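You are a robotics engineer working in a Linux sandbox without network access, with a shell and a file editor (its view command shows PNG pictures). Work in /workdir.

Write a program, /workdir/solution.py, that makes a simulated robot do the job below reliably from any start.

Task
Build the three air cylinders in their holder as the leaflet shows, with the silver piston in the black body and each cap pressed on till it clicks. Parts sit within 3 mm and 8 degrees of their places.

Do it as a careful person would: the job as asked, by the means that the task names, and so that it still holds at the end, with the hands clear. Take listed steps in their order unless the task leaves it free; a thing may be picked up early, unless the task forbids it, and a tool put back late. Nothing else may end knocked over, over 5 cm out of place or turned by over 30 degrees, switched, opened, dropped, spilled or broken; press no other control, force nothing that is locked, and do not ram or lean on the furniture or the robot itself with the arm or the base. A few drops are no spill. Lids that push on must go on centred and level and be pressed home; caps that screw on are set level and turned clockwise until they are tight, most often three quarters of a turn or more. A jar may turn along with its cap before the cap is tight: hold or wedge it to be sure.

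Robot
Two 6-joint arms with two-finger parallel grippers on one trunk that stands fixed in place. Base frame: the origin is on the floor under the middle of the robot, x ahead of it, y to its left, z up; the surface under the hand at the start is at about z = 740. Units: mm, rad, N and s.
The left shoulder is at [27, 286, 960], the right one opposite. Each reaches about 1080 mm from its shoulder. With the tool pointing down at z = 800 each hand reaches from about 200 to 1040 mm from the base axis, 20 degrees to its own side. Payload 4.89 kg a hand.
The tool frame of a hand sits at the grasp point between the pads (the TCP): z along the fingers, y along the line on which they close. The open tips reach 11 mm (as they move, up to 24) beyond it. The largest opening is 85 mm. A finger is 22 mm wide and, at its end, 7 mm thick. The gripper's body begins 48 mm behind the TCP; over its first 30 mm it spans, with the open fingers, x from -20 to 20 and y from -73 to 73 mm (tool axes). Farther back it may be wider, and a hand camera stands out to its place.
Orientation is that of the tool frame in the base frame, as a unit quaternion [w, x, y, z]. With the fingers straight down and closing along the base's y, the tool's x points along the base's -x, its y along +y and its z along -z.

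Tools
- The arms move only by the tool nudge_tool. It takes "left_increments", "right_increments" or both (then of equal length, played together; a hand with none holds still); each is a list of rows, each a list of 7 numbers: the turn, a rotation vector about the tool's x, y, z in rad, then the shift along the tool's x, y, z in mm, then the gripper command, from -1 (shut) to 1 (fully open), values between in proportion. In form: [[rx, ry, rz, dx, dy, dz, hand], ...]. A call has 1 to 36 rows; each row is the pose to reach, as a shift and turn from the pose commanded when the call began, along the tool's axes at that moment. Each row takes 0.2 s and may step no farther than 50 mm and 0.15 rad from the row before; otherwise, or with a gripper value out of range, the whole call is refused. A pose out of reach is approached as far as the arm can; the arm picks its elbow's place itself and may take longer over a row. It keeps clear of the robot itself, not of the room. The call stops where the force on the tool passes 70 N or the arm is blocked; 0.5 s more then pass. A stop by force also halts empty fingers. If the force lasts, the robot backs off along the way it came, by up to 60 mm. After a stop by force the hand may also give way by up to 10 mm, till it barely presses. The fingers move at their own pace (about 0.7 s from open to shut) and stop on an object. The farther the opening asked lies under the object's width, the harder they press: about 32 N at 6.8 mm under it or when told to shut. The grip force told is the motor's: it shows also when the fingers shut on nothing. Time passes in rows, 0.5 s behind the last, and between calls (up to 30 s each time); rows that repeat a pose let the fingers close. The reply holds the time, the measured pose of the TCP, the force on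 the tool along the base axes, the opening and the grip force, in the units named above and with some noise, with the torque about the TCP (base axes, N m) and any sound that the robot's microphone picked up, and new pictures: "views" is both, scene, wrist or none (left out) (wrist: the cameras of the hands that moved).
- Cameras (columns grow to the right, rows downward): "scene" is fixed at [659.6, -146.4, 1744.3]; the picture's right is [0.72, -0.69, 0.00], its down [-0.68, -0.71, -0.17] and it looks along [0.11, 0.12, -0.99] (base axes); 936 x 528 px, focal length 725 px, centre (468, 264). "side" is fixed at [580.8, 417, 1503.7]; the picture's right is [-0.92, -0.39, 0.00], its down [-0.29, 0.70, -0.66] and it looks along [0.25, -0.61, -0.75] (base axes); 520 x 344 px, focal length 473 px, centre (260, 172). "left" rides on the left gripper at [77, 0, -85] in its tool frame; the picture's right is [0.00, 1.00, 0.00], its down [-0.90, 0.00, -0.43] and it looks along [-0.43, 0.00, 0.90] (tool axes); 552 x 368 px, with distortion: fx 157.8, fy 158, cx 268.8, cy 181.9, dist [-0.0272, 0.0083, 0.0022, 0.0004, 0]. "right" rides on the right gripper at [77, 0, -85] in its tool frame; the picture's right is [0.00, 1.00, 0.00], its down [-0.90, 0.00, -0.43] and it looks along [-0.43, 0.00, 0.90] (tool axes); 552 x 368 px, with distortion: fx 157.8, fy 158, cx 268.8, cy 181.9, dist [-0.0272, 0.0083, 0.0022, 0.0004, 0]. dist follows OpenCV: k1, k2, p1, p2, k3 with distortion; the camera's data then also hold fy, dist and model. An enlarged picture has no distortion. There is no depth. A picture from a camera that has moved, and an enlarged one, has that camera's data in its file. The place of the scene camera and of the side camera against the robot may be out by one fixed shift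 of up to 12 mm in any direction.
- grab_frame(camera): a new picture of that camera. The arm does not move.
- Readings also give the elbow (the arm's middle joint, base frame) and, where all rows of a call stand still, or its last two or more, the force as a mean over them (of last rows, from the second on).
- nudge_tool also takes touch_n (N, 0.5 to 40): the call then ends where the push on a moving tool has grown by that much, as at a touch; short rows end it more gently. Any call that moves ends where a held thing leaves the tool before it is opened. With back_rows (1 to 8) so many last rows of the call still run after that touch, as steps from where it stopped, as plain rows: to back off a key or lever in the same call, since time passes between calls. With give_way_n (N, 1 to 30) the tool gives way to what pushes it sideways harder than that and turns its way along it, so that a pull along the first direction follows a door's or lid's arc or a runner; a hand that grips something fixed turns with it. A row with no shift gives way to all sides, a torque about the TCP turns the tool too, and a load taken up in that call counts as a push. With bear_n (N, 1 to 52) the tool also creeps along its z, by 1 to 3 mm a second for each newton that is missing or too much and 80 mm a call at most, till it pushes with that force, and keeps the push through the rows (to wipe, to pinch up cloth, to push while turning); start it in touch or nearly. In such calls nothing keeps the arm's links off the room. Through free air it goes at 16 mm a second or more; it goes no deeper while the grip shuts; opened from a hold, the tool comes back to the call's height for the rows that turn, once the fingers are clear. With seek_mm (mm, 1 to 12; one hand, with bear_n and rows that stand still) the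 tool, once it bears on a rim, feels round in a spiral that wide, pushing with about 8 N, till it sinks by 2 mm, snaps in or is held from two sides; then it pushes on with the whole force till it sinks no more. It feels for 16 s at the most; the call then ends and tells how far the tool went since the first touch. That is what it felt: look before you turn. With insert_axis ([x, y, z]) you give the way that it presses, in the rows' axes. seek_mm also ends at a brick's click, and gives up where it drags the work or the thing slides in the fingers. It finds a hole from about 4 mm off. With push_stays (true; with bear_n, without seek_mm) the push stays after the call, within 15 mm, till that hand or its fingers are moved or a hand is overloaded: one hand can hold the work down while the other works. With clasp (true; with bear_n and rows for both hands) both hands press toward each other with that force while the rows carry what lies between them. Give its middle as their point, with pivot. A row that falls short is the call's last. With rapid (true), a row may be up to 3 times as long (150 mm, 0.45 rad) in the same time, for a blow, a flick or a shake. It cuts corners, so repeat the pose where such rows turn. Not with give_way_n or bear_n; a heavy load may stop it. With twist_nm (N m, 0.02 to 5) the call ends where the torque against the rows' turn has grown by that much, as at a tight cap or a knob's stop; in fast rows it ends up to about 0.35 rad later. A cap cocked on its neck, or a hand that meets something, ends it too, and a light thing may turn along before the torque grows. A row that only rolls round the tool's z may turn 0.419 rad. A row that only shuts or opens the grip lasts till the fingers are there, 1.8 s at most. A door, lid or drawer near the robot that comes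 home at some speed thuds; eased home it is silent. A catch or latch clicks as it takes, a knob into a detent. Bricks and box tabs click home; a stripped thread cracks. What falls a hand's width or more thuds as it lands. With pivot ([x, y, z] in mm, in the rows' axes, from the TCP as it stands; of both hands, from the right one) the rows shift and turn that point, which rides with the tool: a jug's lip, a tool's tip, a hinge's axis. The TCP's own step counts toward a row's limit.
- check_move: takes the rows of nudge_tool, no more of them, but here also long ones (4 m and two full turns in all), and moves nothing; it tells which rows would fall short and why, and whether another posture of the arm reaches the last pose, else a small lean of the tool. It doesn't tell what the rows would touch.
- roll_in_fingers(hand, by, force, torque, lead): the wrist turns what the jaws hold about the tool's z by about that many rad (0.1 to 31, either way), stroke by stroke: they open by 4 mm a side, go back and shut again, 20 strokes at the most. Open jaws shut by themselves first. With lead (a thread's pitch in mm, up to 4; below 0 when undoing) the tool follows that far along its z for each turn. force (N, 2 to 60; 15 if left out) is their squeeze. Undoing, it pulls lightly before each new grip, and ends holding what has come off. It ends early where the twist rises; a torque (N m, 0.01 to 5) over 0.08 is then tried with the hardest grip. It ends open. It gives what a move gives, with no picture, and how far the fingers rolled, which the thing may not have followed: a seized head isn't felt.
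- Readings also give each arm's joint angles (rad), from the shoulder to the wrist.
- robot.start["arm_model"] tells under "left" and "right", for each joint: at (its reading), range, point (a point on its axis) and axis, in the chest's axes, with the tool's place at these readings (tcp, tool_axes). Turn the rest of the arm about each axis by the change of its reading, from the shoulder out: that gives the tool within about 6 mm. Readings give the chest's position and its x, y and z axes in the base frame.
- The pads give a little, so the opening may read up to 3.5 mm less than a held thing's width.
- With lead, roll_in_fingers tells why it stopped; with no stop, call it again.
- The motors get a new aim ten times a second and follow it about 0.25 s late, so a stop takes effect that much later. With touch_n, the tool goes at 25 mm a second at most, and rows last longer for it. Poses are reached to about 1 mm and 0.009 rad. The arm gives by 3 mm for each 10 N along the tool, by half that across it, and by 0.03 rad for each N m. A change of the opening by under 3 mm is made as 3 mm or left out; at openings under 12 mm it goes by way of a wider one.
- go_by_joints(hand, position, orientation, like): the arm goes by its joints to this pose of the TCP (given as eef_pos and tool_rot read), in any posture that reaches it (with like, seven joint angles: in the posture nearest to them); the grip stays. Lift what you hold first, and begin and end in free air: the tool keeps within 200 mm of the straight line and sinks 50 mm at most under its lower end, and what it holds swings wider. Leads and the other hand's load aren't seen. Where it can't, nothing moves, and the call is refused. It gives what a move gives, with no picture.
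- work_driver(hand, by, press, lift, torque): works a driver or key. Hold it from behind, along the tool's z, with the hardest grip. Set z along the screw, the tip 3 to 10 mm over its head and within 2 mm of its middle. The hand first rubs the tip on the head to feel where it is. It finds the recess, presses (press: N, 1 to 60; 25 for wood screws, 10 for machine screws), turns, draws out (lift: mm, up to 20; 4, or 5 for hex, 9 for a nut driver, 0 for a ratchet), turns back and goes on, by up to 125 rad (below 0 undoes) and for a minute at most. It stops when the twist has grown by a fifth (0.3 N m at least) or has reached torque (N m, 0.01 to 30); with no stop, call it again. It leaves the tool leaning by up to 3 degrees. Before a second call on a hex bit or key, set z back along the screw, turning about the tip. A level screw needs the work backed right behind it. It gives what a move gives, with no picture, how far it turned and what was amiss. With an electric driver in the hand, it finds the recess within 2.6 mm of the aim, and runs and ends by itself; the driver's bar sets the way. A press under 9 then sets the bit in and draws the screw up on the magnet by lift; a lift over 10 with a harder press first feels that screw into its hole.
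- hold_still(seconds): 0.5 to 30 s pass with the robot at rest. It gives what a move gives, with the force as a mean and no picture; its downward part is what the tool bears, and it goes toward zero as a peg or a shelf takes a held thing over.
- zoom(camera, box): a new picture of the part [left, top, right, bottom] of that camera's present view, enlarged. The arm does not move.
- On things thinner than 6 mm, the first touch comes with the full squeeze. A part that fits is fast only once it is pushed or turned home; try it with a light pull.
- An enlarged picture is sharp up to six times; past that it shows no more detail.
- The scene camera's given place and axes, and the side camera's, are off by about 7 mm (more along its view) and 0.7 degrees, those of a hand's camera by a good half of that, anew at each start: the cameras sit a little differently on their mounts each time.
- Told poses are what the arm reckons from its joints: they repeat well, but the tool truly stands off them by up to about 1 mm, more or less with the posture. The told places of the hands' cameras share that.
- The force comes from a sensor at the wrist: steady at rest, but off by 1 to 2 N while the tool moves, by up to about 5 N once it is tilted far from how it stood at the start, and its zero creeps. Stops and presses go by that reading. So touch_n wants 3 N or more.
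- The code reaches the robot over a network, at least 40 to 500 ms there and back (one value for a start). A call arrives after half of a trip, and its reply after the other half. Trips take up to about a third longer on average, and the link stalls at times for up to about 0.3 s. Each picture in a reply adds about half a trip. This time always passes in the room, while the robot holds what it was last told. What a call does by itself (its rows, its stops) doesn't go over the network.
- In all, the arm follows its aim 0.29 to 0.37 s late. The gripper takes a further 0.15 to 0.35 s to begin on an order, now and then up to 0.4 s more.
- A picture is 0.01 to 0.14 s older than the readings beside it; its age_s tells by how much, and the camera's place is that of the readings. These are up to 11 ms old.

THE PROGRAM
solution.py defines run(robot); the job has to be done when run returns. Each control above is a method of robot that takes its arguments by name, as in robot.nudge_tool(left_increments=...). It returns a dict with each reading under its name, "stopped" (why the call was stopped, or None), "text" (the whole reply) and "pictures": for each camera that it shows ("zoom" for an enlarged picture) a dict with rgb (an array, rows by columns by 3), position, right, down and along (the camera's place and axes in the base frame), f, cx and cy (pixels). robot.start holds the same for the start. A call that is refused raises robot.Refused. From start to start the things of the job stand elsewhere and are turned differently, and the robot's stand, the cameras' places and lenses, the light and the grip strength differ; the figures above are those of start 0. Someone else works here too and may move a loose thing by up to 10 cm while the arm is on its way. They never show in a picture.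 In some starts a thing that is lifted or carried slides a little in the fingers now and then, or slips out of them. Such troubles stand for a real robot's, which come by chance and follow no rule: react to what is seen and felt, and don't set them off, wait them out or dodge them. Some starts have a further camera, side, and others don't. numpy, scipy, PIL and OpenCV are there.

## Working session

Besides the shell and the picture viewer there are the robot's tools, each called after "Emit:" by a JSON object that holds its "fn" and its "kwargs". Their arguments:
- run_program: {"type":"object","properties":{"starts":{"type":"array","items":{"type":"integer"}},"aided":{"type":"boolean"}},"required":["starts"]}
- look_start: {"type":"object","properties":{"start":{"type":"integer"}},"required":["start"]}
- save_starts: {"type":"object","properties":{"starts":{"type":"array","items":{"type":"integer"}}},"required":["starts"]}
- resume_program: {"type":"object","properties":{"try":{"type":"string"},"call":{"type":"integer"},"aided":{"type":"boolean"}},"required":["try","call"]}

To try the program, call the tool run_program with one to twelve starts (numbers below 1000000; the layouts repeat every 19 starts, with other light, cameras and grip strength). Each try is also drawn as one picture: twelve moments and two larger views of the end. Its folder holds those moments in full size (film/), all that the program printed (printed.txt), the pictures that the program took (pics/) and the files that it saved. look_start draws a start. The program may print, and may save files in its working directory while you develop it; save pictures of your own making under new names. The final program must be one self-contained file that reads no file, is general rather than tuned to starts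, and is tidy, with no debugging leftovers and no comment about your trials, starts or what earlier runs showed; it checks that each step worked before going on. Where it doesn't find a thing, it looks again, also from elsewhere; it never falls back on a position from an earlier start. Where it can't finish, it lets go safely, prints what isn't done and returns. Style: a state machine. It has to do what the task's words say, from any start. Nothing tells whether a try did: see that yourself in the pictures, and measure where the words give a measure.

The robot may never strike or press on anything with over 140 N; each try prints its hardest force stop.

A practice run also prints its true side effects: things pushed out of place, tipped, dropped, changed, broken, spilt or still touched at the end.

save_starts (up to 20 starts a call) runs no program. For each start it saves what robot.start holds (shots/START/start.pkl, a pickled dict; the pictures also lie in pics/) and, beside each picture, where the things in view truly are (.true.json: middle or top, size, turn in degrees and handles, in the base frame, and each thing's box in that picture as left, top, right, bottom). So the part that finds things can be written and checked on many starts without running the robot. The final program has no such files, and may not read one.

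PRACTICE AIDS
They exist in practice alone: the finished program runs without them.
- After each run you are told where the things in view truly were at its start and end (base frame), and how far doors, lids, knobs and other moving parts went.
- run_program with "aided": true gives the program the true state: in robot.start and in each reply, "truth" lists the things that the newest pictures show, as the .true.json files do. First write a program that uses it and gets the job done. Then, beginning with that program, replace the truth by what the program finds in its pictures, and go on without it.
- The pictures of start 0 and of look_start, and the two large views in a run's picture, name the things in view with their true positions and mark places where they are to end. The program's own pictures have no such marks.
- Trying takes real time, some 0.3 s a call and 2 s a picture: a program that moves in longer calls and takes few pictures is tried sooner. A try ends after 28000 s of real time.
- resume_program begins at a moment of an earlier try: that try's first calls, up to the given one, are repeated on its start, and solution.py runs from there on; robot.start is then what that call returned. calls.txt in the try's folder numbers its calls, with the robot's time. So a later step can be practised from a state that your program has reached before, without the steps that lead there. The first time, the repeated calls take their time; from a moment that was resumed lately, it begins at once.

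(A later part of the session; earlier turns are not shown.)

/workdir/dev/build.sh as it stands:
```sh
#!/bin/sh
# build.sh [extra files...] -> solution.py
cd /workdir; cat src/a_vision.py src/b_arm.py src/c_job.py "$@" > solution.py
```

```bash
cd /workdir; cat src/c_job.py
```

```text
# ------------------------------------------------------------------------------------- the job

STEPS = [(seat, kind) for layer in (BODIES, (BLACK_PISTON, SILVER_PISTON, BLACK_PISTON), [SPRING] * 3, [CAP] * 3)
         for seat, kind in enumerate(layer)]
SEAT_NAMES = ("left", "middle", "right")
TRAVEL_Z = 808.0        # for the fingertips and the foot of a carried part; the rods end at 794
FINGER_PLAY = 12.0
SQUEEZE = 8.0
MAX_SETBACKS = 6


class State(Enum):
    FIND_HOLDER = auto()
    CALIBRATE = auto()
    SURVEY = auto()
    SEARCH = auto()
    CHOOSE = auto()
    LOCATE = auto()
    PICK = auto()
    ALIGN = auto()
    INSERT = auto()
    PRESS = auto()
    RELEASE = auto()
    VERIFY = auto()
    RECOVER = auto()
    SKIP = auto()
    FINISH = auto()
    DONE = auto()


@dataclass(eq=False)
class Grasp:
    arm: Arm
    part: Part
    yaw: float
    lean: float
    cost: float = 0.0

    @property
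    def pose(self):
        """The axis of the part runs through the pads 6 mm from their ends."""
        kind = self.part.kind
        height = kind.grip_height + 6 * math.cos(self.lean) + 11 * math.sin(self.lean)
        fingers = tool_axes(self.yaw, self.lean)[:, 2]
        return Pose(self.part.foot + UP * height - fingers * (tip_reach(kind.grip_width) - 6), self.yaw, self.lean)


class Job:
    def __init__(self, robot):
        self.robot = robot
        self.arms = [Arm(robot, "left"), Arm(robot, "right")]
        self.steps, self.undone = list(STEPS), []
        self.stacks = [[], [], []]      # seated parts, placed from the floor of their ring
        self.loose, self.refuted = [], []
        self.holder = self.leaflet = self.overview = self.scene_shift = None
        self.grasp = self.hover_view = self.held = self.goal = None
        self.surveyed = self.searched = False
        self.setbacks = self.misses = 0

    def run(self):
        state = State.FIND_HOLDER
        while state is not State.DONE:
            try:
                state = getattr(self, state.name.lower())()
            except (Setback, self.robot.Refused) as setback:
                print(f"Setback in {state.name.lower()}: {setback}")
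                self.setbacks += 1
                if state is State.FINISH:
                    state = State.DONE
                elif self.setbacks > 2 * MAX_SETBACKS:
                    state = State.FINISH
                else:
                    state = State.RECOVER
        for seat, kind in self.undone + self.steps:
            print(f"Not done: {kind.name} of the {SEAT_NAMES[seat]} cylinder.")
        if not self.undone + self.steps:
            print("All three cylinders are built, and each cap clicked.")

    @property
    def seat(self):
        return self.steps[0][0]

    @property
    def kind(self):
        return self.steps[0][1]

    # Getting about

    def stack(self, seat, ring):
        return [part.moved(ring.foot) for part in self.stacks[seat]]

    def obstacles(self):
        seated = [part for seat, ring in enumerate(self.holder.rings()) for part in self.stack(seat, ring)]
        return [self.holder, *seated, *self.loose]

    def is_free(self, arm, pose):
        return arm.reaches(pose) and self.leaflet.distance(hand_points(pose, arm.opening)).min() > 12

    def lifted(self, pose):
        """The pose, raised till the hand and its load pass over everything on the table."""
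        lowest = hand_points(pose, self.arm.opening)[:, 2].min()
        if self.held is not None:
            lowest = min(lowest, (pose.position + pose.axes @ self.held.foot)[2])
        return pose.shifted(UP * max(0.0, TRAVEL_Z - lowest))

    def travel(self, goal):
        """Up, across in front of the leaflet, and down to the goal."""
        start, end = self.lifted(self.arm.aim), self.lifted(goal)
        route = [start, end, goal]
        if self.leaflet is not None:
            route[1:1] = [pose.shifted(AHEAD * min(0.0, self.leaflet.x - 45 - pose.position[0]))
                          for pose in (start, end)]
        route = [pose for pose, after in zip(route, route[1:])
                 if np.linalg.norm(pose.position - after.position) > 1] + [goal]
        self.arm.move(*route, step=45 if self.held is None else 30)

    def park(self):
        if np.linalg.norm(self.arm.position - self.arm.home.position) > 5:
            self.travel(self.arm.home)

    def use(self, arm):
        if arm is not self.arm:
            self.park()
            self.arm = arm

    def view_from_above(self, point, half_height):
        """Aims the nearer hand's camera at a place on the table from high up."""
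        self.use(min(self.arms, key=lambda arm: abs(arm.shoulder[1] - point[1])))
        position = np.array([min(point[0], 760), np.clip(point[1], -420, 420), TABLE_Z + 210])
        self.arm.opening = Arm.FULL_GAP
        self.travel(Pose(position, 0.0, math.atan2(point[0] - position[0], 300)))
        return self.arm.look(point, half_height)

    # Taking stock

    def overviews(self):
        yield View(self.robot.grab_frame(camera="scene")["pictures"]["scene"])
        for y in (-120, 120):
            yield self.view_from_above(np.array([850, y, TABLE_Z]), 300)

    def find_holder(self):
        for arm in self.arms:
            self.use(arm)
            self.park()
        for view in self.overviews():
            holder, contrast = find_holder(view, WORK_AREA.mean(0), np.ptp(WORK_AREA, axis=0) / 2, 2,
                                           spread(0.5, 0.035))
            if contrast > 0.5:
                self.holder, self.leaflet, self.overview = holder, find_leaflet(view, holder), view
                return State.CALIBRATE
        print("The holder was not found.")
        return State.FINISH

    def calibrate(self):
        centre = at_height(self.holder.centre, Holder.RIM_Z)
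        for arm in self.arms:
            self.use(arm)
            arm.opening, views = Arm.FULL_GAP, []
            for twist, height, aside in ((-1.1, 80, 0), (-0.3, 75, 55), (-0.1, 150, 0), (0.2, 75, -55), (1.1, 80, 0)):
                yaw = arm.bearing(centre) + twist
                pose = Pose(centre + turn(UP * yaw) @ [45, aside, height], yaw)
                while not self.is_free(arm, pose):
                    pose = pose.shifted(turn(UP * arm.bearing(centre)) @ AHEAD * -3)
                self.travel(pose)
                views.append(arm.look(centre, 85))
            arm.correction, arm.holder = refine_camera(views, self.holder)
            arm.hue = np.median([table_hue(view, arm.holder) for view in views], 0)
            if np.median([scored(ring, [view]).score for ring in arm.holder.rings() for view in views]) < 0.5:
                raise Setback("the hand camera's pictures of the rings do not agree")
        self.scene_shift = self.arm.holder.centre - self.holder.centre
        self.leaflet = replace(self.leaflet, x=self.leaflet.x + self.scene_shift[0],
                               y=self.leaflet.y + self.scene_shift[1])
        self.holder = self.arm.holder
        return State.SURVEY

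    def scene_view(self, picture):
        view = View(picture)
        view.correct(np.r_[self.scene_shift @ view.told_axes, 0, 0, 0])
        return view

    def survey(self):
        """Maps the loose parts from overlapping enlargements of the scene picture."""
        self.park()
        overview = self.scene_view(self.robot.grab_frame(camera="scene")["pictures"]["scene"])
        hue = table_hue(overview, self.holder)
        table = grid(np.arange(*WORK_AREA[:, 0], 15), np.arange(*WORK_AREA[:, 1], 15), [TABLE_Z]).reshape(-1, 3)
        table = table[overview.shows(table, [self.leaflet])]
        pixels = overview.project(table[has_hue(overview.colours(table), hue)])
        size = np.array(overview.rgb.shape[1::-1])
        tile, overlap = size // 3, 55 * overview.pixels_per_mm(self.holder.centre)
        counts = np.ceil((size - overlap) / (tile - overlap)).astype(int)
        found = []
        for corner in grid(*(np.linspace(0, end, n) for end, n in zip(size - tile, counts))).reshape(-1, 2):
            inside = (pixels > corner + overlap / 2) & (pixels < corner + tile - overlap / 2)
            if inside.all(1).sum() >= 12:
                reply = self.robot.zoom(camera="scene", box=[int(v) for v in (*corner, *(corner + tile))])
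                found += find_parts(self.scene_view(reply["pictures"]["zoom"]), WORK_AREA, hue,
                                    self.holder, self.leaflet)
        self.loose, self.surveyed = best_readings(found), True
        return State.CHOOSE

    def update_map(self, view):
        """Replaces what the map holds in the middle of this hand view by what the view shows."""
        found = find_parts(view, WORK_AREA, self.arm.hue, self.holder, self.leaflet)
        kept = [part for part in self.loose if view.shows(part.centre + circle(12) * 30).mean() < 0.8]
        kept = [part for part in kept if all(new.distance(part.centre) > part.kind.radius - 3 for new in found)]
        self.loose = kept + best_readings(found)

    def search(self):
        """Goes over the table with the hand cameras till the part that is needed turns up."""
        for y, x in itertools.product(np.arange(280, -620, -220), (680, 830, 980)):
            self.update_map(self.view_from_above(np.array([x, y, TABLE_Z]), 105))
            if self.candidates(0.5):
                return State.CHOOSE
        self.searched = True
        return State.CHOOSE

    # Picking

    def candidates(self, least_score):
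        return [part for part in self.loose if part.kind is self.kind and part.score >= least_score
                and not any(old.kind is part.kind and old.distance(part.centre) < 5 for old in self.refuted)]

    def plan_grasp(self, part):
        """The arm, lean and turn that reach both the part and its seat with room for the fingers."""
        kind, best = part.kind, None
        obstacles = [thing for thing in self.obstacles() if thing is not part]
        over_seat = Part(kind, at_height(self.holder.ring(self.seat).foot, TRAVEL_Z))
        options = [Grasp(arm, part, arm.bearing(part.foot) + twist, lean,
                         60 * lean + 2 * abs(twist) + 2 * (arm is not self.arm))
                   for arm, lean in itertools.product(self.arms, np.arange(0, 0.62, 0.05))
                   if arm.reaches(Grasp(arm, over_seat, arm.bearing(over_seat.foot), lean).pose)
                   for twist in spread(1.56, 0.13)]
        for grasp in sorted(options, key=lambda grasp: grasp.cost):
            if best is not None and grasp.cost >= best.cost:
                break
            if grasp.arm.reaches(grasp.pose.shifted(UP * (TRAVEL_Z - TABLE_Z))):
                points = hand_points(grasp.pose, kind.grip_width + FINGER_PLAY)
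                room = min(self.leaflet.distance(points).min() - 6,
                           *(thing.distance(points).min() for thing in obstacles))
                grasp.cost += 1.5 * max(0.0, 5 - room) + 10 * max(0.0, 1 - room)
                best = grasp if best is None or grasp.cost < best.cost else best
        return best

    def choose(self):
        if not self.steps:
            return State.FINISH
        grasps = [self.plan_grasp(part) for part in self.candidates(0.4 if self.searched else 0.5)]
        grasps = [grasp for grasp in grasps if grasp is not None]
        if grasps:
            self.grasp = min(grasps, key=lambda grasp: grasp.cost + 60 * max(0.0, 0.7 - grasp.part.score))
            return State.LOCATE
        if not self.surveyed:
            return State.SURVEY
        return State.SKIP if self.searched else State.SEARCH

    def locate(self):
        """Looks at the chosen part and its neighbours from above, off the line of the last look."""
        arm, expected = self.grasp.arm, self.grasp.part
        self.use(arm)
        arm.opening = self.kind.grip_width + FINGER_PLAY
        above = self.lifted(self.grasp.pose).shifted(UP * 10)
        inward = math.copysign(55, self.holder.y - expected.foot[1])
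        poses = [above.shifted(turn(UP * above.yaw) @ offset)
                 for offset in (AHEAD * 60, LEFT * inward, LEFT * -inward, LEFT * inward - AHEAD * 30, AHEAD * -40)]
        self.travel(next((pose for pose in poses if self.is_free(arm, pose)), poses[-1]))
        self.hover_view = arm.look(expected.centre, 60)
        self.update_map(self.hover_view)
        seen = [part for part in self.candidates(0.5) if expected.distance(part.centre) < 20]
        if not seen:
            self.refuted.append(expected)
            return State.CHOOSE
        self.grasp = self.plan_grasp(max(seen, key=lambda part: part.score))
        if self.grasp is None:
            raise Setback(f"the {self.kind.name} is out of reach")
        return State.PICK if self.grasp.arm is arm else State.LOCATE

    def pick(self):
        arm, kind, planned = self.arm, self.kind, self.grasp.part
        self.travel(self.grasp.pose.shifted(UP * (kind.height - kind.grip_height + 10)))
        views = [self.hover_view, arm.look(planned.centre, 30)]
        part = refine(search_level(planned, views, 3, 0.5), views, shift_freedoms(3, 0.5))
        if scored(part, views[1:]).score < 0.45:
            raise Setback(f"the {kind.name} is no longer where it was")
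        pose = replace(self.grasp, part=part).pose
        if arm.move(pose.raised_to(arm.aim.position[2]), pose, step=5, touch_n=4):
            raise Setback(f"the fingers met something on their way to the {kind.name}")
        arm.set_fingers(kind.grip_width - SQUEEZE)
        self.held = arm.in_tool_frame(part)
        self.held.foot[1] = 0.0
        self.loose.remove(planned)
        self.surveyed = self.searched = False
        self.misses = 0
        self.check_grip()
        return State.ALIGN

    def is_holding(self):
        return self.held is not None and -3.8 < self.arm.gap - self.held.kind.grip_width < 2.5

    def check_grip(self):
        if not self.is_holding():
            raise Setback(f"the {self.kind.name} is not in the fingers")

    # Placing

    def carrying_pose(self, foot, yaw):
        """The pose that stands the held part upright with its foot there."""
        pose = Pose(foot, yaw, math.atan2(-self.held.axis[0], -self.held.axis[2]))
        return pose.shifted(-pose.axes @ self.held.foot)

    def measure_ring(self, view, others):
        ring = self.arm.holder.ring(self.seat)
        others = [*others, *self.stack(self.seat, ring)]
        return refine(search_level(ring, [view], 2, 0.5, others), [view], shift_freedoms(2, 0.5), others)

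    def align(self):
        """Carries the part over its seat and measures both in one picture."""
        arm, ring = self.arm, self.arm.holder.ring(self.seat)
        self.travel(self.carrying_pose(at_height(ring.foot, TRAVEL_Z), arm.bearing(ring.foot)))
        self.check_grip()
        expected = arm.in_base_frame(self.held)
        view = arm.look(at_height(ring.foot, TRAVEL_Z - 12), 38)
        part = fit_held(expected, view, arm.axes[:, 1])
        ring = self.measure_ring(view, [part])
        if min(part.score, ring.score) < 0.35:
            raise Setback(f"the {self.kind.name} or its seat cannot be made out")
        self.held = arm.in_tool_frame(part)
        mates = self.stack(self.seat, ring)[:2]
        self.goal = at_height(mates[-1].foot if mates else ring.foot, ring.foot[2] - Holder.FLOOR_Z)
        return State.INSERT

    def foot_height(self):
        return self.arm.in_base_frame(self.held).foot[2] - self.goal[2]

    def insert(self):
        arm, kind = self.arm, self.kind

        def pose_at(z):
            return self.carrying_pose(self.goal + UP * z, arm.aim.yaw)

        arm.sounds = ""
        for _ in range(3):
            arm.move(pose_at(kind.entry_z + 8), step=15, touch_n=5)
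            if abs(arm.in_base_frame(self.held).foot - self.goal)[:2].max() < 0.6:
                break
        self.check_grip()
        if not arm.move(pose_at(kind.entry_z - 4), step=1.2, touch_n=6):
            arm.move(pose_at(kind.release_z - 2), step=2, touch_n=6)
        self.check_grip()
        if self.foot_height() > kind.release_z + 3:
            arm.press_down(8, seek_mm=3)
            self.check_grip()
        if self.foot_height() > kind.release_z + 3:
            self.misses += 1
            if self.misses >= 3:
                raise Setback(f"the {kind.name} does not go in")
            return State.ALIGN
        return State.PRESS if kind is CAP else State.RELEASE

    def clicked(self):
        return "snap" in self.arm.sounds or "click" in self.arm.sounds

    def press(self):
        """Presses the cap home in the grip, or else with the fingertips on either side of the rod."""
        arm = self.arm
        if not self.clicked():
            arm.press_down(28)
        for force in (35, 48):
            if not self.clicked():
                self.let_go()
                top = Pose(self.goal + UP * (CAP.home_z + CAP.height + tip_reach(16)), arm.aim.yaw)
                arm.opening = 16
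                arm.move(top.shifted(UP * 15))
                arm.move(top.shifted(UP * -2), step=2, touch_n=5)
                arm.press_down(force)
        return State.RELEASE

    def let_go(self):
        self.held = None
        self.arm.set_fingers(self.kind.grip_width + FINGER_PLAY)
        self.arm.move(self.lifted(self.arm.aim).shifted(UP * 12), step=15)

    def release(self):
        self.let_go()
        return State.VERIFY

    def verify(self):
        """Checks that the part is home, and notes where the parts stand within their play."""
        kind, seat = self.kind, self.seat
        view = self.arm.look(self.goal + UP * 775, 35)
        new = Part(kind, self.goal + UP * kind.home_z)
        ring = self.measure_ring(view, [new])
        parts = self.stack(seat, ring) + [new]
        for index, part in enumerate(parts):
            others = [ring, *parts[:index], *parts[index + 1:]]
            if part is new or part.kind is not SPRING:
                part = part.moved(UP * (ring.foot[2] + part.kind.home_z - Holder.FLOOR_Z - part.foot[2]))
                parts[index] = refine(part, [view], shift_freedoms(0.6, 0.1), others)
        if parts[-1].score < 0.5:
            raise Setback(f"the {kind.name} is not seen in its place")
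        if kind is CAP and not self.clicked():
            return State.SKIP
        self.stacks[seat] = [part.moved(-ring.foot) for part in parts]
        self.next_step()
        return State.CHOOSE

    def next_step(self):
        self.steps.pop(0)
        self.setbacks, self.refuted, self.surveyed, self.searched = 0, [], False, False

    # When things go wrong

    def free_spot(self):
        """A clear place on the table in front of the holder."""
        spots = self.holder.centre + grid(np.arange(-160, -70, 20), spread(200, 20), [0]).reshape(-1, 3)
        room = np.min([thing.distance(spots) for thing in self.loose] + [self.holder.outside(spots)], 0)
        return at_height(spots[np.argmax(np.minimum(room, 75) - 0.02 * abs(spots[:, 1] - self.holder.y))], TABLE_Z)

    def empty_hand(self):
        """Stands a held part on the table and draws the hand up."""
        arm = self.arm
        if self.is_holding():
            spot = self.free_spot()
            pose = self.carrying_pose(spot, arm.bearing(spot))
            self.travel(pose.shifted(UP * 15))
            arm.move(pose.shifted(UP * -5), step=2, touch_n=4)
        if self.held is not None:
            self.let_go()
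        arm.move(self.lifted(arm.aim), step=20)

    def recover(self):
        self.empty_hand()
        if self.scene_shift is None:
            return State.FIND_HOLDER
        return State.SKIP if self.setbacks > MAX_SETBACKS else State.SURVEY

    def skip(self):
        """Gives up the rest of this cylinder and goes on with the others."""
        abandoned = [step for step in self.steps if step[0] == self.seat]
        self.undone += abandoned
        self.steps = [step for step in self.steps if step not in abandoned[1:]]
        self.next_step()
        return State.CHOOSE

    def finish(self):
        self.empty_hand()
        self.park()
        return State.DONE


def run(robot):
    Job(robot).run()
```

```bash
cd /workdir; sh dev/build.sh dev/wrap.py; wc -l solution.py; python3 -c "import solution"
```

```text
1226 solution.py
```

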